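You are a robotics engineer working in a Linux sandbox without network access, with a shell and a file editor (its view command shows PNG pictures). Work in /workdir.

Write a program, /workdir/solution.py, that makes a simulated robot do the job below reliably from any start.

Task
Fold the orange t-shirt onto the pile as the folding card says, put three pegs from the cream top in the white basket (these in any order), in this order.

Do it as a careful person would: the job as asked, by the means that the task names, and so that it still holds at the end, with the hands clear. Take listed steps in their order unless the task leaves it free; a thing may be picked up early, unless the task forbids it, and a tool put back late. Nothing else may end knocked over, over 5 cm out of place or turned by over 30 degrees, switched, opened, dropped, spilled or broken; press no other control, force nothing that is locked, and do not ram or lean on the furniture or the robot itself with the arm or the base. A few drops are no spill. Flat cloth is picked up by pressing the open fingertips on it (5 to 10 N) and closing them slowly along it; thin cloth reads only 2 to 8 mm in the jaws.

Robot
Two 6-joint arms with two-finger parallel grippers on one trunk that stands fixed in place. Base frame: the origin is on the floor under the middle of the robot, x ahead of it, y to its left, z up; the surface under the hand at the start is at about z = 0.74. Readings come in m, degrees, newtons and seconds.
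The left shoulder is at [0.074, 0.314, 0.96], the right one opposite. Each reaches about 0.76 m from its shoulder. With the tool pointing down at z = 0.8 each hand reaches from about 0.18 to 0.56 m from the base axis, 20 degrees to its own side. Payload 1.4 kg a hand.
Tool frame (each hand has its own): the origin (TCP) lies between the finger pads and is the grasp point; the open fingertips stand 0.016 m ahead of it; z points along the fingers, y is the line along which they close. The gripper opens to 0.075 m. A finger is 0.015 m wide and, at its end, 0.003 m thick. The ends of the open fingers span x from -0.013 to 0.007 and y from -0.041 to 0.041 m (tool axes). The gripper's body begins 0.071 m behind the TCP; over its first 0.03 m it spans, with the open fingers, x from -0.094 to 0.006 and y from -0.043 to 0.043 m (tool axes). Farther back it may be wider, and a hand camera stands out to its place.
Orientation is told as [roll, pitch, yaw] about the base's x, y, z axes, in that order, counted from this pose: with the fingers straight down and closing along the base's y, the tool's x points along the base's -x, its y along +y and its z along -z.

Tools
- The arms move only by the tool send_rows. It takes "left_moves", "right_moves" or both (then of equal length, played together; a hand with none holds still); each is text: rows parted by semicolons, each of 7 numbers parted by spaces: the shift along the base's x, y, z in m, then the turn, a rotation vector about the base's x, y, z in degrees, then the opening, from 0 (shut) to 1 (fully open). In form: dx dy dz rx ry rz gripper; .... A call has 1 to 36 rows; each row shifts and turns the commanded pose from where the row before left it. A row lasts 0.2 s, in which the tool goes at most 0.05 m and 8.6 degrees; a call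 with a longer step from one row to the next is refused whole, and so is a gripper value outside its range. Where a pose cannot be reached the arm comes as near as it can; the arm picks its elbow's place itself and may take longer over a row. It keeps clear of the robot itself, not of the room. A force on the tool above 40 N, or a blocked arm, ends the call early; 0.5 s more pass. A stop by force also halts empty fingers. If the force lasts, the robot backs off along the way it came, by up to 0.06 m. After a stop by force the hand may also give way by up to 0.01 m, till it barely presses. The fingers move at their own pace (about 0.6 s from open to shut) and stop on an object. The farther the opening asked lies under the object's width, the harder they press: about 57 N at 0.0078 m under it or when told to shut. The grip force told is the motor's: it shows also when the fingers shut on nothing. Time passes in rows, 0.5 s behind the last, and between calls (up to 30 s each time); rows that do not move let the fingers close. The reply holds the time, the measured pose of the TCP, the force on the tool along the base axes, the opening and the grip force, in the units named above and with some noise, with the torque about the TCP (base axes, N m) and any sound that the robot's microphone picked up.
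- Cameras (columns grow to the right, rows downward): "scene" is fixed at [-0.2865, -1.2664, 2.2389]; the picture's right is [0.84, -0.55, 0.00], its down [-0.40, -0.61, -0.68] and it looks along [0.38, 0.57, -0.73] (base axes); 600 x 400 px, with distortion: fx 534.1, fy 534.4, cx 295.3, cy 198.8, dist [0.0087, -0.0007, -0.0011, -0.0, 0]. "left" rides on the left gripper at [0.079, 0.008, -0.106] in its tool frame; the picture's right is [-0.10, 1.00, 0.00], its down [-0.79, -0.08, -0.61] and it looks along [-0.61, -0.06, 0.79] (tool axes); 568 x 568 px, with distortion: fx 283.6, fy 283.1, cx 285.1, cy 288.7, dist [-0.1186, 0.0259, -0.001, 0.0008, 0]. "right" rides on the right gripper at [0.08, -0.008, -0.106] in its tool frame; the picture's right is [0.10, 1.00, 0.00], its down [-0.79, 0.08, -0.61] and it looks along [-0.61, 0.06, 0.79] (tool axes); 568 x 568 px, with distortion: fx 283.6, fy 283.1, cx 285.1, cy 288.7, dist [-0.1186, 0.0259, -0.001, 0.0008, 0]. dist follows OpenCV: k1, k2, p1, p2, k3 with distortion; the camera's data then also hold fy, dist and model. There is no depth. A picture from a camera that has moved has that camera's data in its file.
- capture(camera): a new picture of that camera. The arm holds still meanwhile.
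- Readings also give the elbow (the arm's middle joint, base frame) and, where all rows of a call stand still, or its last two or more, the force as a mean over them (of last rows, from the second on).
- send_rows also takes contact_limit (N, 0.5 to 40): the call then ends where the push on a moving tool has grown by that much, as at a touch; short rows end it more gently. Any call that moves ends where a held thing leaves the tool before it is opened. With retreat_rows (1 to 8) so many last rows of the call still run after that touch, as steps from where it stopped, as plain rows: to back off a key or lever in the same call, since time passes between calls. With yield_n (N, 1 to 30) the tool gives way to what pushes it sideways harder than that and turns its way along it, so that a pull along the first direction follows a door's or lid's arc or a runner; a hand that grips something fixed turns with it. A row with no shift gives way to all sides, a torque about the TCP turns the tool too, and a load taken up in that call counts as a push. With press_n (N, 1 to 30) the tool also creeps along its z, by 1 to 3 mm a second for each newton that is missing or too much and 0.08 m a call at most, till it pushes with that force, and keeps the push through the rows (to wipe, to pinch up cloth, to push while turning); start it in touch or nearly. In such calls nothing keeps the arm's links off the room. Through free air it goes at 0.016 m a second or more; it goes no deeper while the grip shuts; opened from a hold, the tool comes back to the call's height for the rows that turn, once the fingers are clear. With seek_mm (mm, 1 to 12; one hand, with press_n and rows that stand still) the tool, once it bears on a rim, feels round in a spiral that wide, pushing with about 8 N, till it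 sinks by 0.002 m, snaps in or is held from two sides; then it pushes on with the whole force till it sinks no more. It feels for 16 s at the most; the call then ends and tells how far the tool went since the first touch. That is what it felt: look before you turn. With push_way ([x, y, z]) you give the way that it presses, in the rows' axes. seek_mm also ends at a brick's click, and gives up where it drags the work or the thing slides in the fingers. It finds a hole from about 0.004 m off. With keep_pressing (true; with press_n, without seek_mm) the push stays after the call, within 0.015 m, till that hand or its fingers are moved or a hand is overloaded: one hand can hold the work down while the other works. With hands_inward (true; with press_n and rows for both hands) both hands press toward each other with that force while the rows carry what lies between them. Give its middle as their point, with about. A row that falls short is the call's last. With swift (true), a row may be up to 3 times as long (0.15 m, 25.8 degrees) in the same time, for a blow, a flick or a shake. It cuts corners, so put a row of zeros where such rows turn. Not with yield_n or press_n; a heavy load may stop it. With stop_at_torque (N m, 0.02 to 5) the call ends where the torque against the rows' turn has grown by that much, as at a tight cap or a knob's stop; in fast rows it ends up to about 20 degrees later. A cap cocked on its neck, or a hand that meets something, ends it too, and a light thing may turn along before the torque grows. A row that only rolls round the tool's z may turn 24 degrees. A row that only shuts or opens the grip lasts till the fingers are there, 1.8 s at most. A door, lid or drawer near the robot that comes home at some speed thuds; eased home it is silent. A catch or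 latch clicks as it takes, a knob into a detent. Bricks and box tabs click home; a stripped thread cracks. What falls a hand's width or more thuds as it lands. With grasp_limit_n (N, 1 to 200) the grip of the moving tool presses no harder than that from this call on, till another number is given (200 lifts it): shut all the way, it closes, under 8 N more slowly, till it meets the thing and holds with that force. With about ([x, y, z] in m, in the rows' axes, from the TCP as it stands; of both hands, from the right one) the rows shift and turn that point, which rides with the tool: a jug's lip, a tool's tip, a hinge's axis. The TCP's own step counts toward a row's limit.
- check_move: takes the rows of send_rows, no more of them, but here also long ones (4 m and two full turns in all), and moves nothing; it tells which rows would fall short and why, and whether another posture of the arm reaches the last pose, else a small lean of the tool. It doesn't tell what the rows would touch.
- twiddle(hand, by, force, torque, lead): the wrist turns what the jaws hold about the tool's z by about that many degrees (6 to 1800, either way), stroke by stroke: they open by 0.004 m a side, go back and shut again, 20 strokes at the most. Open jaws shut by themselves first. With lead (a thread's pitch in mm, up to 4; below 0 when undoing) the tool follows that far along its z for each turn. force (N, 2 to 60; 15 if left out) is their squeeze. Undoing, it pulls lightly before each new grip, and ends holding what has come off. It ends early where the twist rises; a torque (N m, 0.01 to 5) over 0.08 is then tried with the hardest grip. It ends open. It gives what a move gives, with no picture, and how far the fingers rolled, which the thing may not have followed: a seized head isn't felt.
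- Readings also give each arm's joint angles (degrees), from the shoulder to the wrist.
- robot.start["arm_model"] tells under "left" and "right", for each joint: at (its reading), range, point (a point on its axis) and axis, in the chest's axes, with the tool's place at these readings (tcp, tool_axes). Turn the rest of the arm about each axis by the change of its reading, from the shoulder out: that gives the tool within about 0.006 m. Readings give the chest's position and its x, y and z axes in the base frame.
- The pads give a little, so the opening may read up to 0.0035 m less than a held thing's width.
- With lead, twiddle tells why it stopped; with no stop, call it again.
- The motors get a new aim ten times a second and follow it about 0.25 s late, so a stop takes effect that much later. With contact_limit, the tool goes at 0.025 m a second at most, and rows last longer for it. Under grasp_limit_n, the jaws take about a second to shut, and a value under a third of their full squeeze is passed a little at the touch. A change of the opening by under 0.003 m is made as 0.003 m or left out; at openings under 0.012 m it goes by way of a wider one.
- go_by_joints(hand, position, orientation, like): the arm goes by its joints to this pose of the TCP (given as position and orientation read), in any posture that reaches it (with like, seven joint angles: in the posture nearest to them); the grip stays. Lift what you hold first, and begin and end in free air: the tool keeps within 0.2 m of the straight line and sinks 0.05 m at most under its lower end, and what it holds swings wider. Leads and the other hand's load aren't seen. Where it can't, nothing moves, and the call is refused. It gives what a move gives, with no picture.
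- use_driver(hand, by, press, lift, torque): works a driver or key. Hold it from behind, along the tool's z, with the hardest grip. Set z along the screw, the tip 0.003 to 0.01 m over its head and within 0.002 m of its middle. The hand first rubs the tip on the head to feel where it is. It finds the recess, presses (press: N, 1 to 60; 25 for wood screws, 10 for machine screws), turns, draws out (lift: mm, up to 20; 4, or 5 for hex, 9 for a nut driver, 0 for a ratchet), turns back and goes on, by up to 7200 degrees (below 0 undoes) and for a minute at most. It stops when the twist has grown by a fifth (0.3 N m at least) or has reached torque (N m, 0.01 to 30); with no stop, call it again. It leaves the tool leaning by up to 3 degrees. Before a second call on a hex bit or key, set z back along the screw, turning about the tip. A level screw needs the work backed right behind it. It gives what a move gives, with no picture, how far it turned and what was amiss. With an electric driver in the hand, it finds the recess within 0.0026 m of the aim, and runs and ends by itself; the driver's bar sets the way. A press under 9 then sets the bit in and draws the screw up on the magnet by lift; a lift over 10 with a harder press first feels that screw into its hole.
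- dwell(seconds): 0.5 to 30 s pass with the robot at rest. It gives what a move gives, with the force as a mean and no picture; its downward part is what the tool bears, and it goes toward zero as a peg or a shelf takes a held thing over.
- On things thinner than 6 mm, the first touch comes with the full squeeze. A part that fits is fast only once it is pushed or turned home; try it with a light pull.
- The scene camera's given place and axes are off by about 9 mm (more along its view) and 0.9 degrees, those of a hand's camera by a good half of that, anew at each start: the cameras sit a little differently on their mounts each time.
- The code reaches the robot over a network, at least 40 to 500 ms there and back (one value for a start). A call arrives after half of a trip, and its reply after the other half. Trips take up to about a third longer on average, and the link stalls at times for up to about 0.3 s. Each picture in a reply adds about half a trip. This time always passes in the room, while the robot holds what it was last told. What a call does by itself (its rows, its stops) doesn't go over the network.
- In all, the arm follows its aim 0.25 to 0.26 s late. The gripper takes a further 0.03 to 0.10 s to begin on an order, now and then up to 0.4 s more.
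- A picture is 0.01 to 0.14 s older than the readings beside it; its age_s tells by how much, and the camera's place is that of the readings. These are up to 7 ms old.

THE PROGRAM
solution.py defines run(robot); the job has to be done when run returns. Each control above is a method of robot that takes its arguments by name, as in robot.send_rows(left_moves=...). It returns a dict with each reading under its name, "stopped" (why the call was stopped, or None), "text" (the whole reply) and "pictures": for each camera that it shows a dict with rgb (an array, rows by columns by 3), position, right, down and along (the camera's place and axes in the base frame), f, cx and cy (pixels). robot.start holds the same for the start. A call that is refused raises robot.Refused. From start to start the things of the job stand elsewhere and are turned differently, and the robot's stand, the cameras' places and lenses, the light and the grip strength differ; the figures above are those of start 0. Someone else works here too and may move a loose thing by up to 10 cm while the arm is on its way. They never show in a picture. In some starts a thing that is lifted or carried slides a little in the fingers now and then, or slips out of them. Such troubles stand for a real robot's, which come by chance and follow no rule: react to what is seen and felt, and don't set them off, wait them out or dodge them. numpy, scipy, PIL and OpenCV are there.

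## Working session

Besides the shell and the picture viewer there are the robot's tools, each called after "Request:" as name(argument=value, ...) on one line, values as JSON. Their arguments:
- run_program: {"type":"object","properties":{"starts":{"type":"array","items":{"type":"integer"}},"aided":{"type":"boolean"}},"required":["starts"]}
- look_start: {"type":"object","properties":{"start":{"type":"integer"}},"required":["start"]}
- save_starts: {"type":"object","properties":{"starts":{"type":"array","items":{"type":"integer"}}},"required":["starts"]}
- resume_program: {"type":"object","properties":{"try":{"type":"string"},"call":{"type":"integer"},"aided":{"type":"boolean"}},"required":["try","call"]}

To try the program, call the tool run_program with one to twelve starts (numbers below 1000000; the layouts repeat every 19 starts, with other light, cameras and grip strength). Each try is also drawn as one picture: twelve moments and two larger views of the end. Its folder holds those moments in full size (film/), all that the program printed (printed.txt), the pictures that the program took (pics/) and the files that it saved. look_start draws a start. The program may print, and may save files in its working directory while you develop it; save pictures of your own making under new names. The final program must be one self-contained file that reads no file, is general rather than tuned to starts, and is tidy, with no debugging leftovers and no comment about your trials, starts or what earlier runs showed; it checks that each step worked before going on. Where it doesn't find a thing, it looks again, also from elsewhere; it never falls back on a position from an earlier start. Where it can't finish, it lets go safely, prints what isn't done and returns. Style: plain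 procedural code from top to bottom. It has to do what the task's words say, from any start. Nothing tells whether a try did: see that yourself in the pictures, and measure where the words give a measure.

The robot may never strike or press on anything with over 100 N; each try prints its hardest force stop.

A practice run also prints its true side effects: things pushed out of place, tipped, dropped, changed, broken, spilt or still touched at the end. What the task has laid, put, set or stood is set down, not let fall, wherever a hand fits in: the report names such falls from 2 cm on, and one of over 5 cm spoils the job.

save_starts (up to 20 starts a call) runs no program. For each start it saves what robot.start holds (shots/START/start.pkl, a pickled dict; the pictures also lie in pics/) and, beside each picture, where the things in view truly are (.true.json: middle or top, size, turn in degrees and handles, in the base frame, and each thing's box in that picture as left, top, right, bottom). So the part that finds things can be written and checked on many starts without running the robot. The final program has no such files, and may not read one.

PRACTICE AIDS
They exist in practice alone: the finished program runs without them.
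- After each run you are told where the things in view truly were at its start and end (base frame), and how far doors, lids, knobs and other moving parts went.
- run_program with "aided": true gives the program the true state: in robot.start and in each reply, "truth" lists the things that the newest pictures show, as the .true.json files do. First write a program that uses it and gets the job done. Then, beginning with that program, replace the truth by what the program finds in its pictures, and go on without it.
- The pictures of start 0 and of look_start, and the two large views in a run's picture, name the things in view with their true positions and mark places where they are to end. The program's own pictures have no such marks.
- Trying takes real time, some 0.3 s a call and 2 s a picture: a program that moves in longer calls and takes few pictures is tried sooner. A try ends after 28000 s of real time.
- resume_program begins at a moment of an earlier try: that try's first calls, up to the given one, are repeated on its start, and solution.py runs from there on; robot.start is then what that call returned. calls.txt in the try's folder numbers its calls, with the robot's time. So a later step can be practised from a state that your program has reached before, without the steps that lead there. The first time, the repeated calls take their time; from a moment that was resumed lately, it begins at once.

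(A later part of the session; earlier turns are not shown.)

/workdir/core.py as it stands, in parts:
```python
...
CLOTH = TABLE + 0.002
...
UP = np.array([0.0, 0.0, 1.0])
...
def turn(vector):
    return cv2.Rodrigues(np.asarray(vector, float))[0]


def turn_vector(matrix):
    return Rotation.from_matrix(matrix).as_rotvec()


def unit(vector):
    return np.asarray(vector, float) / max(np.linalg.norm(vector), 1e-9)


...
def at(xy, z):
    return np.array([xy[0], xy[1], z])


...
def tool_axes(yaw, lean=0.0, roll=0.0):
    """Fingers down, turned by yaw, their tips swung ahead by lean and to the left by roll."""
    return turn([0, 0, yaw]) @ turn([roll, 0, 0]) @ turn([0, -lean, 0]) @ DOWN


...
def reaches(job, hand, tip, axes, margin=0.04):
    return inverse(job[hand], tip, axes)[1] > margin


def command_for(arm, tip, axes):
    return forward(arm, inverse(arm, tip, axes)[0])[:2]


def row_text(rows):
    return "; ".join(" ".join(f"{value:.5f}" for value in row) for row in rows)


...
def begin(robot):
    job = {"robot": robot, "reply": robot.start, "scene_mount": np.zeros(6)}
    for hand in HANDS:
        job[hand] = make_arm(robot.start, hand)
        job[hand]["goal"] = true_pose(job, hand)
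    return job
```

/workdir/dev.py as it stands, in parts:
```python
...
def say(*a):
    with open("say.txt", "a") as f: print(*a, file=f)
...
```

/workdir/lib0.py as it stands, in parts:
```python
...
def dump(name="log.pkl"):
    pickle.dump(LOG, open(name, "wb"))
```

```bash
cd /workdir && cat cloth.py && cat e7.py && cat dev.py
```

```text
# ---------------------------------------------------------------- cloth

def nudge(job, shifts, count=1):
    """Shifts the hands' commands, but not their goals."""
    shifts = {hand: np.clip(shift, -0.02 * count, 0.02 * count) for hand, shift in shifts.items()}
    job["reply"] = job["robot"].send_rows(**{hand + "_moves": row_text([np.r_[shift / count, 0, 0, 0, job[hand]["grip"]]] * count)
                                             for hand, shift in shifts.items()})
    for hand, shift in shifts.items():
        job[hand]["command"] = (job[hand]["command"][0] + shift, job[hand]["command"][1])
        if job["reply"]["stopped"] or "approached as far" in job["reply"]["text"]:
            job[hand]["command"] = read_pose(job["reply"], hand)


def settle(job, hands, tolerance=0.003, tries=2, weights=(1, 1, 1)):
    """Shifts the command by what the soft joints have fallen short of the goal."""
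    for _ in range(tries):
        misses = {hand: (job[hand]["goal"][0] - true_pose(job, hand)[0]) * weights for hand in hands}
        if max(np.linalg.norm(miss) for miss in misses.values()) < tolerance:
            return
        nudge(job, misses)


def give(job, hand, xy):
    """How far the soft arm gives way upward there, in m for each newton."""
    return 0.0062 * np.linalg.norm(xy[:2] - job[hand]["base"])


def bear(job, hands, force):
    """Moves the command till the fingertips press down with about this force."""
    for _ in range(3):
        missing = {hand: force - job["reply"][hand + "_force"][2] for hand in hands}
        say("bear", missing)
        if max(abs(value) for value in missing.values()) < 2.0:
            return
        nudge(job, {hand: -UP * missing[hand] * give(job, hand, job[hand]["goal"][0]) for hand in hands})


def squeeze(job, hands):
    """Shuts the fingers slowly."""
    job["reply"] = job["robot"].send_rows(**{hand + "_moves": row_text(
        [[0, 0, 0, 0, 0, 0, job[hand]["grip"] * share] for share in (0.75, 0.5, 0.28, 0)]) for hand in hands})
    for hand in hands:
        job[hand]["grip"] = 0.0
    return {hand: job["reply"][hand + "_width"] for hand in hands}


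def carry(job, paths):
    """As play, but goes on from where a passing stop has left the hands."""
    for _ in range(3):
        if play(job, paths):
            return True
        if not job["reply"]["stopped"]:
            return False
        gaps = sum(np.linalg.norm([pose[0] - job[hand]["goal"][0] for pose in path], axis=1) for hand, path in paths.items())
        paths = {hand: path[int(gaps.argmin()):] for hand, path in paths.items()}
    return False


def level_pinch(job, hand, tip, yaw, most_lean=0.72):
    """Tool axes that close along a level line across yaw, leaning about that line as little as the reach allows."""
    out = bearing(tip[:2] - job[hand]["base"])
    for lean in np.arange(0, most_lean, 0.03):
        for way in sorted((yaw, yaw + np.pi), key=lambda angle: abs(wrap(angle - out))):
            axes = tool_axes(way, lean * np.sign(np.cos(way - out)))
            if reaches(job, hand, tip, axes, 0.1) and reaches(job, hand, tip + 0.04 * UP, axes):
                return axes
    raise Trouble("a place on the shirt is out of reach")


def touch_down(job, places, force, top=CLOTH):
    """places gives each hand (middle between the fingers, axes, opening in m)."""
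    move(job, (0.045, {hand: (at(xy, top + 0.04), axes, opening / FULL_OPEN) for hand, (xy, axes, opening) in places.items()}),
         (0.02, {hand: (at(place[0], top + 0.006), None, None) for hand, place in places.items()}))
    say("above", *miss(job, places))
    settle(job, places, weights=(1, 1, 0), tries=1)
    nudge(job, {hand: -UP * (0.004 + force * give(job, hand, place[0])) for hand, place in places.items()}, 3)
    bear(job, places, force)
    say("down", *miss(job, places))


def pinch(job, grasps, top=CLOTH):
    touch_down(job, grasps, 9, top)
    widths = squeeze(job, grasps)
    say("pinched", widths, *miss(job, grasps))
    return widths


def track(views, frame, outline, sides=None, z=CLOTH, spread=(0.03, 0.03, 0.1)):
    """Fits the frame so that the views show these sides of the outline; also returns how many edge points agree."""
    seen = []
    for view in views:
        points, normals = edges_on_table(view, z)
        rays = points - view["place"]
        seen.append((points, normals, rays, (rays ** 2).sum(1) / -rays[:, 2] / view["f"]))
    prior = np.r_[spread, [0.004] * 3 * len(views)] ** -2.0
    x = np.zeros(len(prior))
    for near in (0.02, 0.02, 0.012, 0.008, 0.005, 0.003, 0.002):
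        normal, pull, agreeing = np.diag(prior), -x * prior, 0
        for k, (points, normals, rays, pixel) in enumerate(seen):
            error, facing, gap = match_outline(frame + x[:3], outline, points, normals, sides)
            lever = points[:, :2] - frame[:2] - x[:2]
            slope = np.zeros((len(points), len(x)))
            slope[:, :3] = -np.c_[facing, lever[:, 0] * facing[:, 1] - lever[:, 1] * facing[:, 0]]
            slope[:, 3 + 3 * k:6 + 3 * k] = np.cross(rays, np.c_[facing, -(facing * rays[:, :2]).sum(1) / rays[:, 2]])
            error = error + slope[:, 3:] @ x[3:]
            weight = 1 / (1 + (gap / (near + 2 * pixel)) ** 2) ** 2 / (4 * pixel + 1.5 * near) ** 2
            normal += slope.T @ (slope * weight[:, None])
            pull -= slope.T @ (error * weight)
            agreeing += int((gap < near + 2 * pixel).sum())
        x += np.linalg.solve(normal, pull)
    return frame + x[:3], agreeing


def miss(job, hands):
    out = []
    for h in hands:
        tip, axes = true_pose(job, h)
        out += [h[0], np.round((tip - job[h]["goal"][0]) * 1000, 1), "rot", np.round(np.degrees(axes.T @ turn_vector(axes @ job[h]["goal"][1].T)), 1)]
    return out


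def overview(job, xy, tag):
    views = visit(job, {hand: ([max(xy[0] + 0.01, 0.3), xy[1] + SIDE[hand] * 0.14, 0.96], 0.0, 0.04) for hand in HANDS})
    for v in views: keep(tag, v)
    return views


def clip_outline(outline, side, limit):
    """The outline with what lies beyond v = side * limit folded away."""
    points = []
    for a, b in zip(outline, np.roll(outline, -1, 0)):
        da, db = side * a[1] - limit, side * b[1] - limit
        if da <= 0:
            points.append(a)
        if da * db < 0:
            points.append(a + (b - a) * da / (da - db))
    return np.array(points)


def sides_within(outline, side, limit):
    return np.minimum(side * outline[:, 1], side * np.roll(outline, -1, 0)[:, 1]) < limit - 1e-6


def fold_line(views, frame, side, z=TABLE + 0.005):
    """How far from the shirt's middle line the fold on this side lies, as a function of u."""
    found = []
    for view in views:
        points, normals = edges_on_table(view, z)
        uv = to_frame(frame, points) * [1, side]
        found.append(uv[(side * normals @ heading(frame[2] + np.pi / 2) > 0.85) & (np.abs(uv[:, 0] - 0.21) < 0.19)
                        & (np.abs(uv[:, 1] - 0.09) < 0.07)])
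    u, v = np.vstack(found).T
    if len(u) < 20:
        raise Trouble("a fold is not to be seen")
    line = np.array([0.0, np.median(v)])
    for near in (0.03, 0.015, 0.008, 0.005):
        line = np.polyfit(u, v, 1, w=1 / (1 + ((v - np.polyval(line, u)) / near) ** 2))
    return np.poly1d(line)

HALF_WIDTH = 0.092


def fold_flap(job, shirt, side, fold, var, tag):
    hem, sleeve = ("right", "left") if np.sin(shirt[2]) > 0 else ("left", "right")
    flip = np.array([1, side])
    op = 0.036
    tip, inward = np.array([0.3407, 0.2561]), np.array([-0.282, -0.959])
    plan = {hem: (np.array([0.013, 0.1665 + 0.004 - op / 2]), np.array([0, -1.0]), np.array([0.013, 0.1345 - 0.014]))}
    mode = var["sleeve"] if tag == "near" else "U"
    if mode == "U":
        c = tip + inward * var["dc"]
        plan[sleeve] = (c, np.array([0.959, -0.282]), c + [0.0, -0.04])
    else:
        plan[sleeve] = (tip + inward * (var["d0"] + op / 2), inward, tip + inward * (var["d0"] + op) + [0.005, -0.028])
    grasps = {}
    for hand, (uv, closing, held) in plan.items():
        xy = to_world(shirt, uv * flip)
        grasps[hand] = (xy, level_pinch(job, hand, at(xy, CLOTH), shirt[2] + bearing(closing * flip) + np.pi / 2), op)
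    pinch(job, grasps)
    snap(job, tag + "0", *HANDS)
    start = {hand: to_frame(shirt, true_pose(job, hand)[0]) * flip for hand in HANDS}
    drag = {hem: 0.010, sleeve: 0.003 if mode == "U" else 0.010}
    say("start", start)
    last = {hem: 0.0, sleeve: var["last"]}

    def pose(hand, t):
        share = t / np.pi
        held = plan[hand][2]
        axis = fold(held[0]) + drag[hand]
        r = (start[hand][1] - axis) * (1 - share) + (held[1] - fold(held[0])) * share
        uv = np.array([start[hand][0] * (1 - share) + held[0] * share, axis + r * np.cos(t)])
        tip = at(to_world(shirt, uv * flip), CLOTH + 0.007 + ((var["k"] - 0.2 * share) * r + 0.008) * np.sin(t) + last[hand] * share ** 3)
        flat = tool_axes(bearing(grasps[hand][1][:, 1]) - np.pi / 2)
        axes = between((0, grasps[hand][1], 0), (0, flat, 0), share)[1]
        if tag == "far" and hand == sleeve:
            axes = between((0, grasps[hand][1], 0), (0, turn(0.5 * np.cross(at(side * heading(shirt[2] + np.pi / 2), 0), UP)) @ flat, 0), share)[1]
        return within_reach(job, hand, tip, axes, 0.8) + (0.0,)

    carry(job, {hand: [pose(hand, t) for t in np.linspace(0.2, np.pi, 14)] for hand in HANDS})
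    say("end", *miss(job, HANDS))
    settle(job, HANDS, tries=1)
    say("settled", *miss(job, HANDS))
    snap(job, tag + "2", *HANDS)
    onward = at(-side * heading(shirt[2] + np.pi / 2), 0)
    here = {hand: job[hand]["goal"] for hand in HANDS}
    P = lambda hand, d, z: within_reach(job, hand, here[hand][0] + d * onward + z * UP, here[hand][1], 0.3)
    steps = ((0.001, 0.001, 0.3), (0.003, 0.001, 0.3), (0.005, 0.001, 0.3), (0.015, 0.002, 0.3), (0.028, 0.005, 0.3), (0.04, 0.015, 0.3), (0.04, 0.04, 0.3))
    play(job, {hand: [P(hand, d, z) + (g if hand == hem or mode == "V" else 0.5,) for d, z, g in steps] for hand in HANDS})
    snap(job, tag + "3", *HANDS)
    shirt = shirt + np.r_[-0.008 * onward[:2], 0]
    return shirt


def slide(job, shirt, spots, goal, force):
    """Presses on the cloth at these spots of its frame and slides it to the goal."""
    def place(hand, frame):
        xy = to_world(frame, spots[hand])
        return xy, level_pinch(job, hand, at(xy, CLOTH), frame[2] + np.pi / 2), 0.045
    touch_down(job, {hand: place(hand, shirt) for hand in spots}, force, CLOTH + 0.003)
    count = int(np.linalg.norm(goal[:2] - shirt[:2]) / 0.02) + 2
    paths = {}
    for hand in spots:
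        touch = true_pose(job, hand)[0][2]
        depth = (job["reply"][hand + "_position"][2] - job[hand]["command"][0][2]) / give(job, hand, job[hand]["goal"][0])
        places = [place(hand, shirt + (goal - shirt) * share) for share in np.linspace(0, 1, count)[1:]]
        paths[hand] = [(at(xy, touch - depth * give(job, hand, xy)), axes, opening / FULL_OPEN) for xy, axes, opening in places]
    play(job, paths)
    say("slid", *miss(job, spots))
    snap(job, "slid0", *spots)
    move(job, (0.03, {hand: (at(true_pose(job, hand)[0], CLOTH + 0.04), None, None) for hand in spots}))


def run(robot):
    job = begin(robot)
    k = start_number() // 19 % 6
    shirt, agreeing, views = survey(job)
    mark(job, "survey", shirt=shirt)
    side = np.sign(to_frame(shirt, np.zeros(2))[1])
    hem, sleeve = ("right", "left") if np.sin(shirt[2]) > 0 else ("left", "right")
    var = dict(d0=0.003, dc=0.022, sleeve="U", k=0.95, force=5, last=0.0)
    var.update([dict(), dict(last=0.03), dict(sleeve="V", dc=0.016), dict(sleeve="V", dc=0.016, last=0.03), dict(sleeve="V", d0=-0.004, k=0.7, last=0.015), dict(k=0.7, dc=0.019, last=0.045)][k])
    say("variant", var, shirt)
    edge = to_world(shirt, OUTLINE)[:, 0].min() - 0.02
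    shirt = fold_flap(job, shirt, side, np.poly1d([HALF_WIDTH]), var, "near")
    base = clip_outline(OUTLINE, side, 0.04)
    used = sides_within(base, side, 0.04)
    views = overview(job, to_world(shirt, [0.22, 0]), "near4")
    new, n = track(views, shirt, base, used)
    near = fold_line(views, new, side)
    say("NEAR", (new - shirt) * 1000, n, near([0, 0.42]))
    shirt = new
    mark(job, "near", shirt=shirt)
    middle = to_world(shirt, [0.22, 0])
    angle = np.sign(np.sin(shirt[2])) * np.pi / 2
    goal = np.r_[[max(edge + HALF_WIDTH, 0.30), middle[1]] - 0.22 * heading(angle), shirt[2] + wrap(angle - shirt[2])]
    slide(job, shirt, {hem: [0.05, side * (near(0.05) - 0.03)], sleeve: [0.34, side * (near(0.34) - 0.03)]}, goal, var["force"])
    views = overview(job, to_world(goal, [0.22, 0]), "slid1")
    shirt, n = track(views, goal, base, used)
    near = fold_line(views, shirt, side)
    say("SLID", (shirt - goal) * 1000, n, near([0, 0.42]))
    mark(job, "slid", shirt=shirt)
    shirt = fold_flap(job, shirt, -side, np.poly1d([HALF_WIDTH]), var, "far")
    views = overview(job, to_world(shirt, [0.22, 0]), "far4")
    say("FAR", fold_line(views, shirt, side)([0, 0.42]), fold_line(views, shirt, -side)([0, 0.42]))
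    mark(job, "far", shirt=shirt)
    snap(job, "far5", "scene")


# ================================================================ development only
import os, pickle, time, sys, traceback
np.set_printoptions(precision=4, suppress=True, linewidth=200)
LOG, T0, JOB = [], time.time(), {}
def say(*a):
    with open("say.txt", "a") as f: print(*a, file=f)
class Spy:
    def __init__(self, robot):
        self.robot, self.start, self.n, self.refused = robot, robot.start, 0, robot.Refused
        self.Refused = robot.Refused
        LOG.append(("start", {}, robot.start))
    def __getattr__(self, name):
        def call(**kw):
            r = getattr(self.robot, name)(**kw); self.n += 1
            LOG.append((name, kw, r))
            if "t" in r:
                extra = [l for l in r["text"].split("\n") if any(w in l for w in ("reach", "sound", "heard", "itself", "left the", "slid"))]
                say(f"  #{self.n} {name} {[k for k in kw if 'moves' not in k]} t={r['t']} wall={time.time()-T0:.0f} stop={r['stopped']}", *[f"| {h[0]} {r[h+'_position']} F{r[h+'_force']} w{r[h+'_width']} {r[h+'_gripper_force']}" for h in HANDS if h + "_moves" in kw], *extra)
            return r
        return call
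def start_number():
    return int(os.getcwd().split("start")[-1].split("_")[0])
def truth(name):
    for _, _, r in LOG[::-1]:
        for t in r.get("truth", []):
            if t["name"] == name and "centre" in t: return t
def truth_frame(T):
    c = np.array(T['own_corners'])[:, :2]; o = (c[0] + c[1]) / 2; u = (c[2] + c[3]) / 2 - o
    v = (c[0] - c[1]) + (c[3] - c[2]); u2 = np.array([v[1], -v[0]]); u = u2 * np.sign(u2 @ u)
    return np.r_[o, bearing(u)]
SHOTS = []
def snap(job, tag, *names):
    out = []
    for n in names:
        v = look(job, n); out.append(v)
        keep(tag, v)
    return out
def keep(tag, v):
    SHOTS.append((tag, {k: x for k, x in v.items() if k not in ("smooth", "edges")}))
def mark(job, tag, **extra):
    state = {k: v for k, v in job.items() if k not in ("robot", "reply")}
    pickle.dump((job["robot"].n, state, extra), open(f"mark_{tag}.pkl", "wb"))
    say("MARK", tag, "call", job["robot"].n)
_run = run
def run(robot):
    try:
        _run(Spy(robot))
    except Exception:
        say(traceback.format_exc()); print(traceback.format_exc()[-300:])
    finally:
        pickle.dump(SHOTS, open("shots.pkl", "wb"))
        pickle.dump([(a, b, {k: v for k, v in c.items() if k != "pictures"}) for a, b, c in LOG], open("log.pkl", "wb"))
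def mock_patch(m):
    global track, fold_line
    fold_line = lambda *a, **k: np.poly1d([0.092])
    track = lambda views, frame, *a, **k: (frame, 100)
```

```bash
cd /workdir && cat mock.py top.py meas.py sheet.py crop.py lay.py && ls runs | tail -8 && nproc && free -g
```

```text
# kinematic mock: python3 mock.py startnumber...  (runs solution.py in /tmp/mock_startN)
import sys,os,pickle,copy,importlib.util,shutil
import core as C
from core import *
from lay import things,tframe
class Refused(Exception): pass
class Mock:
    Refused=Refused
    def __init__(s,n):
        s.start=pickle.load(open(f'/workdir/shots/{n%19}/start.pkl','rb')); os.chdir('/workdir'); s.things=things(n%19)
        s.arm={h:make_arm(s.start,h) for h in HANDS}; s.pose={h:read_pose(s.start,h) for h in HANDS}; s.grip={h:1. for h in HANDS}; s.t=0
        s.cam={h:(s.pose[h][1].T@(np.array(p['position'])-s.pose[h][0]), s.pose[h][1].T@np.array([p['right'],p['down'],p['along']]).T) for h in HANDS for p in [s.start['pictures'][h]]}
        s.shirt=[tframe(t) for t in s.things if 'own_corners' in t][0]
        s.q={h:read_joints(s.start,h) for h in HANDS}
    def ik(s,h,pose):
        a=s.arm[h]; q,room=inverse(a,pose[0]+TIP*pose[1][:,2],pose[1]); q[3]-=WRIST_SAG*np.sin(np.sum((q-SQUARE_ARM)[1:4])); return q,room
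    def reply(s,text=''):
        r={'t':round(s.t,1),'stopped':None,'text':text,'pictures':{}}
        for h in HANDS:
            q=np.zeros(7); q[JOINTS]=np.degrees(s.q[h]); p,a=forward(s.arm[h],s.q[h])[:2]
            r.update({h+'_position':list(np.round(p,4)),h+'_orientation':list(Rotation.from_matrix(a@DOWN).as_euler('xyz',degrees=True)),h+'_force':[0,0,max(0,(CLOTH-(p+TIP*a[:,2])[2])/(0.0062*np.linalg.norm(p[:2]-s.arm[h]['base'])))],h+'_width':max(0.003,s.grip[h]*.075),h+'_gripper_force':50,h+'_joint angles':list(q)})
        return r
    def send_rows(s,**kw):
        text=''
        for h in HANDS:
            if h+'_moves' not in kw: continue
            rows=np.array([[float(x) for x in r.split()] for r in kw[h+'_moves'].split(';')]); assert len(rows)<=36
            for i,r in enumerate(rows):
                assert np.linalg.norm(r[:3])<=.05 and np.linalg.norm(r[3:6])<=8.6 and 0<=r[6]<=1,r
                s.pose[h]=(s.pose[h][0]+r[:3],turn(np.radians(r[3:6]))@s.pose[h][1]); s.grip[h]=r[6]
                q,room=s.ik(h,s.pose[h]); s.q[h]=q
                if room<-0.005: text+=f'\n{h} out of reach row {i} room {room:.3f} q {np.degrees(q).round()}'
        s.t+=.2*len(rows)+.5
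        if text: print('  REACH',round(s.t,1),text.split('\n')[1])
        return s.reply(text)
    def capture(s,camera):
        p=dict(s.start['pictures'][camera])
        if camera in HANDS:
            t,a=forward(s.arm[camera],s.q[camera])[:2]; A=a@s.cam[camera][1]; p.update(position=t+a@s.cam[camera][0],right=A[:,0],down=A[:,1],along=A[:,2])
            t,a=true_forward(s.arm[camera],s.q[camera])[:2]; v=dict(p,place=t+a@s.cam[camera][0],axes=a@s.cam[camera][1])
            im=np.full((568,568,3),(170,165,150),np.uint8)
            P=to_world(s.shirt,np.vstack([np.linspace(a,b,20) for a,b in zip(OUTLINE,np.roll(OUTLINE,-1,0))])); px=project(v,np.c_[P,np.full(len(P),CLOTH)])
            cv2.fillPoly(im,[np.round(px[px[:,0]>-999]*8).astype(np.int32)],(200,120,20),shift=3); p['rgb']=im
        return {'pictures':{camera:p},'text':'','stopped':None}
for n in map(int,sys.argv[1:]):
    m=Mock(n); d=f'/tmp/mock_start{n}'; shutil.rmtree(d,ignore_errors=True); os.makedirs(d); os.chdir(d)
    spec=importlib.util.spec_from_file_location('sol','/workdir/solution.py'); M=importlib.util.module_from_spec(spec); spec.loader.exec_module(M)
    if hasattr(M,'mock_patch'): M.mock_patch(m)
    print('start',n); M.run(m); print('  t',round(m.t,1))
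# top.py out cols cell tags runs... : mosaic top view of all views with a tag (fingers masked)
import sys,pickle,os
from core import *
XR=eval(os.environ.get('XR','(0.17,0.62)'));YR=eval(os.environ.get('YR','(-0.28,0.3)'));Z=float(os.environ.get('Z',.748))
out,nc,cell=sys.argv[1],int(sys.argv[2]),float(sys.argv[3]);T=[]
for run in sys.argv[5:]:
    S=pickle.load(open(run+'/shots.pkl','rb'))
    for tag in sys.argv[4].split(','):
        G=grid(np.zeros(3),XR,YR,cell); best=np.full(G.shape[:2],-1e9); im=np.zeros(G.shape[:2]+(3,),np.uint8)
        for t,v in S:
            if t!=tag: continue
            c=sample(v,v['rgb'],G,Z); dark=cv2.dilate((c.max(-1)<70).astype(np.uint8),np.ones((5,5)))
            sc=-np.linalg.norm(G-v['place'][:2],axis=-1)-dark*5; m=sc>best; im[m]=c[m]; best[m]=sc[m]
        im=np.ascontiguousarray(im[::-1,::-1]); cv2.putText(im,run.split('start')[-1]+' '+tag,(3,13),0,0.45,(0,255,255),1); T.append(im)
while len(T)%nc: T.append(T[0]*0)
cv2.imwrite(out,np.vstack([np.hstack(T[i:i+nc]) for i in range(0,len(T),nc)])[:,:,::-1])
# meas.py out tag runs... : top view in the shirt's frame (fitted on truth-free unfolded sides), with edge points
import sys,pickle,os
exec(open('core.py').read()); exec(open('cloth.py').read())
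say=print
def clip_outline(outline, side, limit):
    points = []
    for a, b in zip(outline, np.roll(outline, -1, 0)):
        da, db = side * a[1] - limit, side * b[1] - limit
        if da <= 0: points.append(a)
        if da * db < 0: points.append(a + (b - a) * da / (da - db))
    return np.array(points)
def sides_within(outline, side, limit):
    return np.minimum(side * outline[:, 1], side * np.roll(outline, -1, 0)[:, 1]) < limit - 1e-6
np.set_printoptions(precision=3,suppress=True,linewidth=200)
T=[]
for run in sys.argv[3:]:
    S=pickle.load(open(run+'/shots.pkl','rb')); f0=pickle.load(open(run+'/mark_survey.pkl','rb'))[2]['shirt']; side=np.sign(to_frame(f0,np.zeros(2))[1])
    base=clip_outline(OUTLINE,side,.04); used=sides_within(base,side,.04)
    for tag in sys.argv[2].split(','):
        V=[v for t,v in S if t==tag]
        f,n=track(V,f0,base,used)
        out=[]
        for v in V:
            p,nr=edges_on_table(v,TABLE+.005); q=to_frame(f,p)*[1,side]; m=(nr@heading(f[2]+np.pi/2)*side>.8)&(q[:,1]>0.03)&(q[:,1]<.15)
            out.append([np.median(q[m&(abs(q[:,0]-u)<.02),1]) if (m&(abs(q[:,0]-u)<.02)).sum()>1 else np.nan for u in (.02,.1,.2,.3,.39)])
            im=np.ascontiguousarray(sample(v,v['rgb'],grid(f,(-.04,.48),(-.28,.28),.0015),CLOTH).transpose(1,0,2))
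            P=lambda q:np.round((q-[-.04,-.28])/.0015).astype(np.int32)
            cv2.polylines(im,[P(OUTLINE)],True,(0,0,255)); cv2.line(im,P(np.array([0,side*.092])),P(np.array([.45,side*.092])),(0,255,0))
            cv2.putText(im,run.split('start')[-1]+' '+tag+' '+v['name'][0],(3,13),0,0.45,(0,255,255),1); T.append(im)
        print(run[-8:],tag,(f-f0)*1000,n,*np.array(out))
while len(T)%6: T.append(T[0]*0)
cv2.imwrite(sys.argv[1],np.vstack([np.hstack(T[i:i+6]) for i in range(0,len(T),6)])[:,:,::-1])
import sys,pickle,glob
from core import *
# sheet.py out scale spec runs...   spec: comma list of tag[:cam][@o][#n]; @o = top view; one row per run
out,sc,spec=sys.argv[1],float(sys.argv[2]),sys.argv[3].split(',')
H=int(400*sc);rows=[]
import os
XR=eval(os.environ.get('XR','(0.15,0.8)'));YR=eval(os.environ.get('YR','(-0.35,0.35)'));Z=float(os.environ.get('Z',CLOTH));NC=int(os.environ.get('NC',99))
tiles=[]
for run in sys.argv[4:]:
    S=pickle.load(open(run+'/shots.pkl','rb'));row=[]
    for sp in spec:
        idx=None
        if '#' in sp: sp,idx=sp.split('#');idx=int(idx)
        o='@' in sp; sp=sp.replace('@o','');tag,_,cam=sp.partition(':')
        V=[(t,v) for t,v in S if (t==tag or (tag.endswith('*') and t.startswith(tag[:-1]))) and (not cam or v['name']==cam)]
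        if idx is not None: V=V[idx:][:1]
        for t,v in V:
            if o:
                cell=(XR[1]-XR[0])/H; im=sample(v,v['rgb'],grid(np.zeros(3),XR,YR,cell),Z)[::-1,::-1][:H]
            else:
                im=v['rgb'] if v['name']=='scene' else v['rgb'][::-1,::-1][100:]
                im=cv2.resize(im,(im.shape[1]*H//im.shape[0],H),interpolation=cv2.INTER_AREA)
            im=np.ascontiguousarray(im); cv2.putText(im,run.split('start')[-1]+' '+t+' '+v['name'][0],(3,13),0,0.45,(0,255,255),1); row.append(im)
    if NC<99: tiles+=row
    elif row: rows.append(np.hstack(row))
if NC<99: rows=[np.hstack(tiles[i:i+NC]) for i in range(0,len(tiles),NC)]
W=max(r.shape[1] for r in rows)
cv2.imwrite(out,np.vstack([np.pad(r,((0,0),(0,W-r.shape[1]),(0,0))) for r in rows])[:,:,::-1])
import sys,pickle
from core import *
# crop.py out halfsize zoom cols spec runs... : crops round the fingertips
out,hs,z,nc,spec=sys.argv[1],int(sys.argv[2]),float(sys.argv[3]),int(sys.argv[4]),sys.argv[5].split(',')
T=[]
for run in sys.argv[6:]:
    S=pickle.load(open(run+'/shots.pkl','rb'))
    for sp in spec:
        tag,_,cam=sp.partition(':')
        for t,v in S:
            if (t==tag or (tag.endswith('*') and t.startswith(tag[:-1]))) and v['name']!='scene' and (not cam or v['name']==cam):
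                im=np.ascontiguousarray(cv2.resize(v['rgb'][::-1,::-1][max(0,310-hs):310+hs,max(0,284-hs):284+hs],None,fx=z,fy=z,interpolation=cv2.INTER_CUBIC))
                cv2.putText(im,run.split('start')[-1]+' '+t+' '+v['name'][0],(3,13),0,0.45,(0,255,255),1); T.append(im)
while len(T)%nc: T.append(T[0]*0)
cv2.imwrite(out,np.vstack([np.hstack(T[i:i+nc]) for i in range(0,len(T),nc)])[:,:,::-1])
import json,glob,pickle
from core import *
def things(n):
    D={}
    for f in glob.glob(f'shots/{n}/pics/*.true.json'):
        d=json.load(open(f))
        for t in (d if isinstance(d,list) else d.get('things',d)):
            if 'centre' in t: D[(t['name'],tuple(np.round(t['centre'],2)))]=t
    return list(D.values())
def tframe(T):
    c = np.array(T['own_corners'])[:, :2]; o = (c[0] + c[1]) / 2; u = (c[2] + c[3]) / 2 - o
    v = (c[0] - c[1]) + (c[3] - c[2]); u2 = np.array([v[1], -v[0]]); u = u2 * np.sign(u2 @ u)
    return np.r_[o, bearing(u)]
if __name__=='__main__':
    tiles=[];S=240
    P=lambda p:np.round(np.stack([(0.7-np.array(p)[...,1])*S,(0.95-np.array(p)[...,0])*S],-1)).astype(np.int32)
    for n in range(19):
        im=np.full((int(0.95*S),int(1.65*S),3),255,np.uint8)
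        for x in np.arange(0,1,.1): cv2.line(im,P([x,.7]),P([x,-1]),(225,225,225))
        for y in np.arange(-.9,.7,.1): cv2.line(im,P([0,y]),P([1,y]),(225,225,225) if abs(y)>.01 else (150,150,150))
        for s in(1,-1):
            for r in (.53,.65): cv2.circle(im,P([.06,s*.3]),int(r*S),(150,200,150))
        line=f'{n:2d}'
        for t in things(n):
            if 'own_corners' in t:
                f=tframe(t); cv2.polylines(im,[P(to_world(f,OUTLINE))],True,(0,120,255),2); c=to_world(f,[.22,0]); line+=f' shirt {c[0]:.3f} {c[1]:+.3f} {np.degrees(f[2]):+.0f}'
            elif 'size' in t:
                a,b=t['size'][:2]; f=np.r_[t['centre'][:2],np.radians(t['yaw'])]
                col={'peg':(255,0,0),'white basket':(90,90,90),'blue scrap tray':(255,180,0)}.get(t['name'],(0,0,200) if 'folded' in t['name'] else (0,160,0))
                cv2.polylines(im,[P(to_world(f,np.array([[1,1],[1,-1],[-1,-1],[-1,1]])*[a/2,b/2]))],True,col,1)
                if 'folded' in t['name'] and t['centre'][2]>.76: pl=f' pile {f[0]:.3f} {f[1]:+.3f} {t["yaw"]+90:+.0f} r={np.hypot(f[0]-.06,f[1]+.3):.2f} b={np.degrees(np.arctan2(f[1]+.3,f[0]-.06)):.0f}'
        print(line,pl)
        cv2.putText(im,str(n),(3,15),0,.6,(0,0,0),2); cv2.rectangle(im,(0,0),im.shape[1::-1],(0,0,0)); tiles.append(im)
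    tiles.append(tiles[0]*0+255)
    cv2.imwrite('v/lay.png',np.vstack([np.hstack(tiles[i:i+4]) for i in range(0,20,4)]))
008_start80
008_start98
009_start22
009_start4
009_start42
009_start60
009_start80
009_start98
2
               total        used        free      shared  buff/cache   available
Mem:               3           0           3           0           0           3
Swap:              0           0           0
```

View /workdir/v/lay.png

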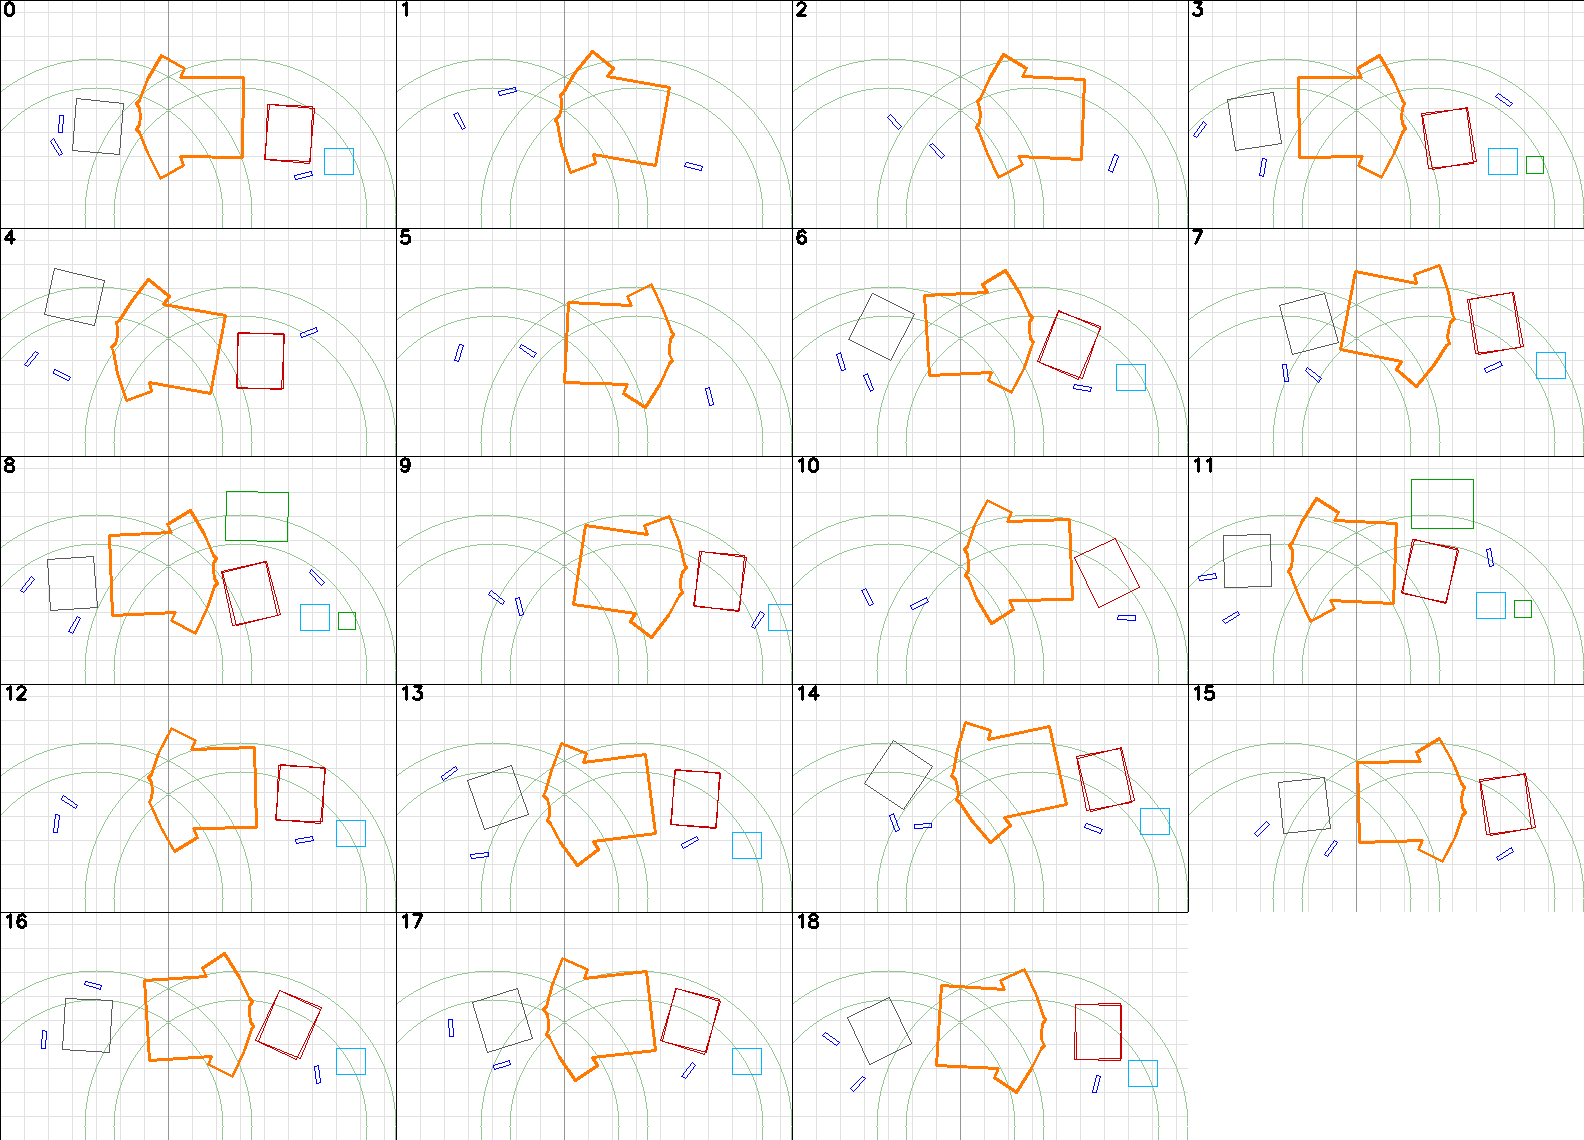

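View /workdir/start0/pics/000_scene.png

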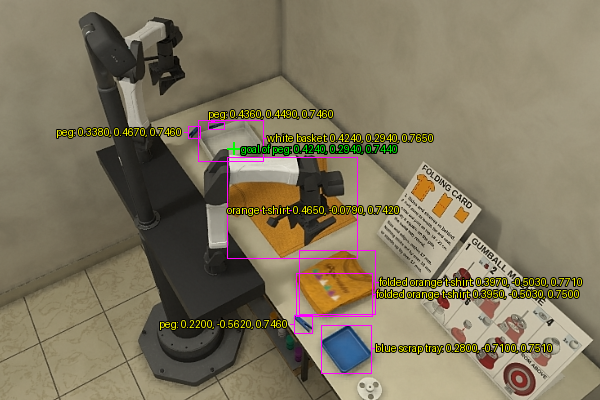

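```bash
cd /workdir && cat > e8.py <<'EOF'

def run(robot):
    job = begin(robot)
    out = []
    for hand in ("right",):
        arm = job[hand]
        for y in (0.2, 0.1, 0.0, -0.1, -0.2, -0.3):
            for yaw in (-90, -45, 0, 45, 90, 135):
                for lean in (-0.2, 0, 0.3):
                    poses = [arm["command"]]
                    xs = np.arange(0.40, 0.12, -0.01)
                    ok = []
                    for x in xs:
                        tip = np.array([x, y, CLOTH])
                        outward = at(unit(tip[:2] - arm["base"]), 0)
                        axes = turn(lean * np.cross(outward, UP)) @ tool_axes(np.radians(yaw))
                        if reaches(job, hand, tip, axes):
                            poses.append(command_for(arm, tip, axes)); ok.append(x)
                    if not ok: continue
                    rows = [np.r_[b[0] - a[0], np.degrees(turn_vector(b[1] @ a[1].T)), 0.5] for a, b in zip(poses, poses[1:])]
                    try:
                        r = robot.check_move(**{hand + "_moves": row_text(rows)})
                        out.append((hand, y, yaw, lean, ok, r["text"]))
                    except robot.Refused as e:
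                        out.append((hand, y, yaw, lean, ok, "REFUSED " + str(e)))
    pickle.dump(out, open("map.pkl", "wb"))
    say({k: v for k, v in robot.start.items() if k not in ("pictures", "truth", "text")})
EOF
cat core.py cloth.py e8.py dev.py > solution.py
```

```text
(no output)
```

Request:
run_program(starts=[0], aided=true)

```text
start 0: the program ran to its end; ended at 13 s after 88 calls; force stops 0; side effects: none; picture: runs/010_start0/film.png
truly, at the start (base frame, m): orange t-shirt middle [0.465, -0.079, 0.742], its own corners (two of the hem, then the upper outer ends) [[0.63, -0.312, 0.742], [0.297, -0.309, 0.742], [0.213, 0.038, 0.743], [0.718, 0.034, 0.743]], the middle of its top edge [0.466, 0.124, 0.742], 100% lying open; peg middle [0.22, -0.562, 0.746], turned -78.0 degrees; white basket top [0.424, 0.294, 0.744], turned -95.0 degrees; peg middle [0.338, 0.467, 0.746], turned -148.0 degrees; peg middle [0.436, 0.449, 0.746], turned 176.0 degrees; folded orange t-shirt middle [0.397, -0.503, 0.771], turned -92.0 degrees; folded orange t-shirt middle [0.395, -0.503, 0.75], turned -95.0 degrees; white basket middle [0.424, 0.294, 0.765], turned -95.0 degrees; blue scrap tray middle [0.28, -0.71, 0.751], turned -90.0 degrees
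truly, at the end (base frame, m): orange t-shirt middle [0.465, -0.079, 0.742], its own corners (two of the hem, then the upper outer ends) [[0.63, -0.312, 0.742], [0.297, -0.309, 0.742], [0.213, 0.038, 0.743], [0.718, 0.034, 0.743]], the middle of its top edge [0.466, 0.124, 0.742], 100% lying open; peg middle [0.22, -0.562, 0.746], turned -78.0 degrees; white basket top [0.424, 0.294, 0.744], turned -95.0 degrees; peg middle [0.338, 0.467, 0.746], turned -148.0 degrees; peg middle [0.436, 0.449, 0.746], turned 176.0 degrees; folded orange t-shirt middle [0.397, -0.503, 0.771], turned -92.0 degrees; folded orange t-shirt middle [0.395, -0.503, 0.75], turned -95.0 degrees; white basket middle [0.424, 0.294, 0.765], turned -95.0 degrees; blue scrap tray middle [0.28, -0.71, 0.751], turned -90.0 degrees
```

```bash
cd /workdir && cat runs/010_start0/say.txt | tail -5 | cut -c1-2500; python3 -c "
import pickle
o=pickle.load(open('runs/010_start0/map.pkl','rb'))
print(len(o))
for e in o[:200:22]: print(e[:4],e[4][0],e[4][-1],e[5][:500])
"
```

```text
{'stopped': None, 't': 0.0, 'left_position': [0.2263, 0.5021, 1.0067], 'left_orientation': [0.0, 0.6, 0.6], 'left_force': [-0.2, 0.7, 0.2], 'left_moment': [0.02, 0.0, 0.04], 'left_width': 0.075, 'left_gripper_force': 0.0, 'left_joint angles': [-43.7, 4.9, 0.0, 93.5, 82.0, 90.5, -43.1], 'left_elbow': [0.091, 0.3291, 1.223], 'right_position': [0.2924, -0.4209, 1.0068], 'right_orientation': [-0.4, 0.3, -0.5], 'right_force': [-0.5, -0.2, -0.2], 'right_moment': [0.02, 0.01, 0.04], 'right_width': 0.075, 'right_gripper_force': 0.1, 'right_joint angles': [-23.4, 6.8, 0.0, 91.4, 81.9, 90.5, -22.8], 'right_elbow': [0.1068, -0.3201, 1.222], 'chest position': [-0.0001, -0.0002, 0.9599], 'chest axes': [[1.0, -0.0004, 0.0], [0.0004, 1.0, 0.0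], [0.0, 0.0, 1.0]], 'arm_model': {'left': {'at': [-43.71, 4.87, 0.0, 93.52, 82.02, 90.45, -43.1], 'range': [[-148.0, 173.0], [-88.0, 118.0], [0.0, 0.0], [2.0, 175.0], [-88.0, 88.0], [2.0, 178.0], [-118.0, 118.0]], 'point': [[0.06, 0.3, -0.0409], [0.0745, 0.3138, 0.0], [0.0745, 0.3138, 0.0], [0.0907, 0.3293, 0.263], [0.2722, 0.5028, 0.2866], [0.3004, 0.5298, 0.2124], [0.2714, 0.5025, 0.1773]], 'axis': [[0.0, 0.0, -1.0], [-0.691, 0.7228, 0.0], [0.0, 0.0, 0.0], [-0.691, 0.7228, 0.0], [-0.691, 0.7228, 0.0], [0.7228, 0.691, -0.0072], [0.0107, -0.0007, 0.9999]], 'slides': [False, False, False, False, False, False, False], 'tcp': [0.226, 0.5021, 0.0468], 'tool_axes': [[-0.9999, -0.0107, 0.0107], [-0.0106, 0.9999, 0.0009], [-0.0107, 0.0007, -0.9999]]}, 'right': {'at': [-23.37, 6.79, 0.0, 91.39, 81.89, 90.52, -22.85], 'range': [[-148.0, 173.0], [-88.0, 118.0], [0.0, 0.0], [2.0, 175.0], [-88.0, 88.0], [2.0, 178.0], [-118.0, 118.0]], 'point': [[0.06, -0.3, -0.0409], [0.0784, -0.3079, 0.0], [0.0784, -0.3079, 0.0], [0.107, -0.3203, 0.2621], [0.3375, -0.4199, 0.2867], [0.3737, -0.4355, 0.2126], [0.3372, -0.4201, 0.1774]], 'axis': [[0.0, 0.0, 1.0], [0.3967, 0.918, 0.0], [0.0, 0.0, 0.0], [0.3967, 0.918, 0.0], [0.3967, 0.918, 0.0], [-0.918, 0.3967, 0.0013], [-0.0048, -0.0078, -1.0]], 'slides': [False, False, False, False, False, False, False], 'tcp': [0.2926, -0.4208, 0.0466], 'tool_axes': [[-0.9999, 0.0091, 0.0047], [0.009, 0.9999, -0.0078], [-0.0048, -0.0078, -1.0]]}}}
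88
('right', 0.2, -45, 0) 0.2599999999999999 0.19999999999999984 right hand would fall short: row 7 (row 7: the arm would meet the robot's body; short by 0.012 m and 0.0 degrees; no clear posture reaches the last pose from here; it does with the tool turned by [0.0, 15.0, 0.0] degrees about the base axes)
('right', 0.0, -45, -0.2) 0.4 0.12999999999999978 right hand would fall short: row 20, 21, 22, 23, 24, 25, 26, 27, 28 (row 20: the arm would meet the robot's body; short by 0.011 m and 0.0 degrees; no clear posture reaches the last pose from here)
('right', -0.1, 0, 0) 0.4 0.11999999999999977 right hand would fall short: row 25, 26, 27, 28, 29 (row 25: the arm would meet the robot's body; short by 0.011 m and 0.0 degrees; no clear posture reaches the last pose from here)
('right', -0.2, 45, 0.3) 0.4 0.1599999999999998 right hand would fall short: row 15, 16, 17, 18, 19, 20, 21, 22, 23, 24, 25 (row 15: the arm would meet the robot's body; short by 0.009 m and 0.0 degrees; no clear posture reaches the last pose from here)
```

```bash
cd /workdir && python3 -c "
import pickle,re
o=pickle.load(open('runs/010_start0/map.pkl','rb'))
T={}
for h,y,yaw,lean,ok,t in o:
    m=re.search(r'\(row (\d+): ([^;]*)',t)
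    s=f'{ok[int(m.group(1))-1]:.2f}{m.group(2)[8:9] if \"body\" not in m.group(2) else \"B\"}' if m else f'{ok[-1]:.2f}-'
    T.setdefault((y,lean),{})[yaw]=s
for k in sorted(T): print(k,*[f'{a}:{T[k].get(a,\"     \")}' for a in (-90,-45,0,45,90,135)])
"
```

```text
(-0.3, -0.2) -90:0.20B -45:0.19B 0:0.17B 45:0.19B 90:0.20B 135:     
(-0.3, 0) -90:0.22B -45:0.20B 0:0.20B 45:0.20B 90:0.22B 135:     
(-0.3, 0.3) -90:0.24B -45:0.28B 0:0.29B 45:0.27B 90:0.24B 135:     
(-0.2, -0.2) -90:0.21B -45:0.19B 0:0.16B 45:0.19B 90:0.21B 135:0.25B
(-0.2, 0) -90:0.22B -45:0.20B 0:0.19B 45:0.20B 90:0.22B 135:0.27B
(-0.2, 0.3) -90:0.24B -45:0.27B 0:0.29B 45:0.26B 90:0.24B 135:0.28B
(-0.1, -0.2) -90:0.40- -45:0.20B 0:0.16B 45:0.20B 90:0.21B 135:0.25B
(-0.1, 0) -90:0.39- -45:0.20B 0:0.16B 45:0.20B 90:0.22B 135:0.27B
(-0.1, 0.3) -90:0.38- -45:0.26B 0:0.29B 45:0.25B 90:0.24B 135:0.28B
(0.0, -0.2) -90:      -45:0.21B 0:0.16B 45:0.20B 90:0.21B 135:0.26B
(0.0, 0) -90:      -45:0.20B 0:0.16B 45:0.20B 90:0.22B 135:0.27B
(0.0, 0.3) -90:      -45:0.21B 0:0.28B 45:0.25B 90:0.23B 135:0.28B
(0.1, -0.2) -90:      -45:0.22B 0:0.16B 45:0.20B 90:0.21B 135:0.26B
(0.1, 0) -90:      -45:0.20B 0:0.16B 45:0.20B 90:0.22B 135:0.27B
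(0.1, 0.3) -90:      -45:0.21B 0:0.27B 45:0.24B 90:0.23B 135:0.28B
(0.2, 0) -90:      -45:0.20B 0:0.18B 45:      90:      135:     
(0.2, 0.3) -90:      -45:0.21B 0:0.27B 45:0.24B 90:0.23B 135:0.28B
```

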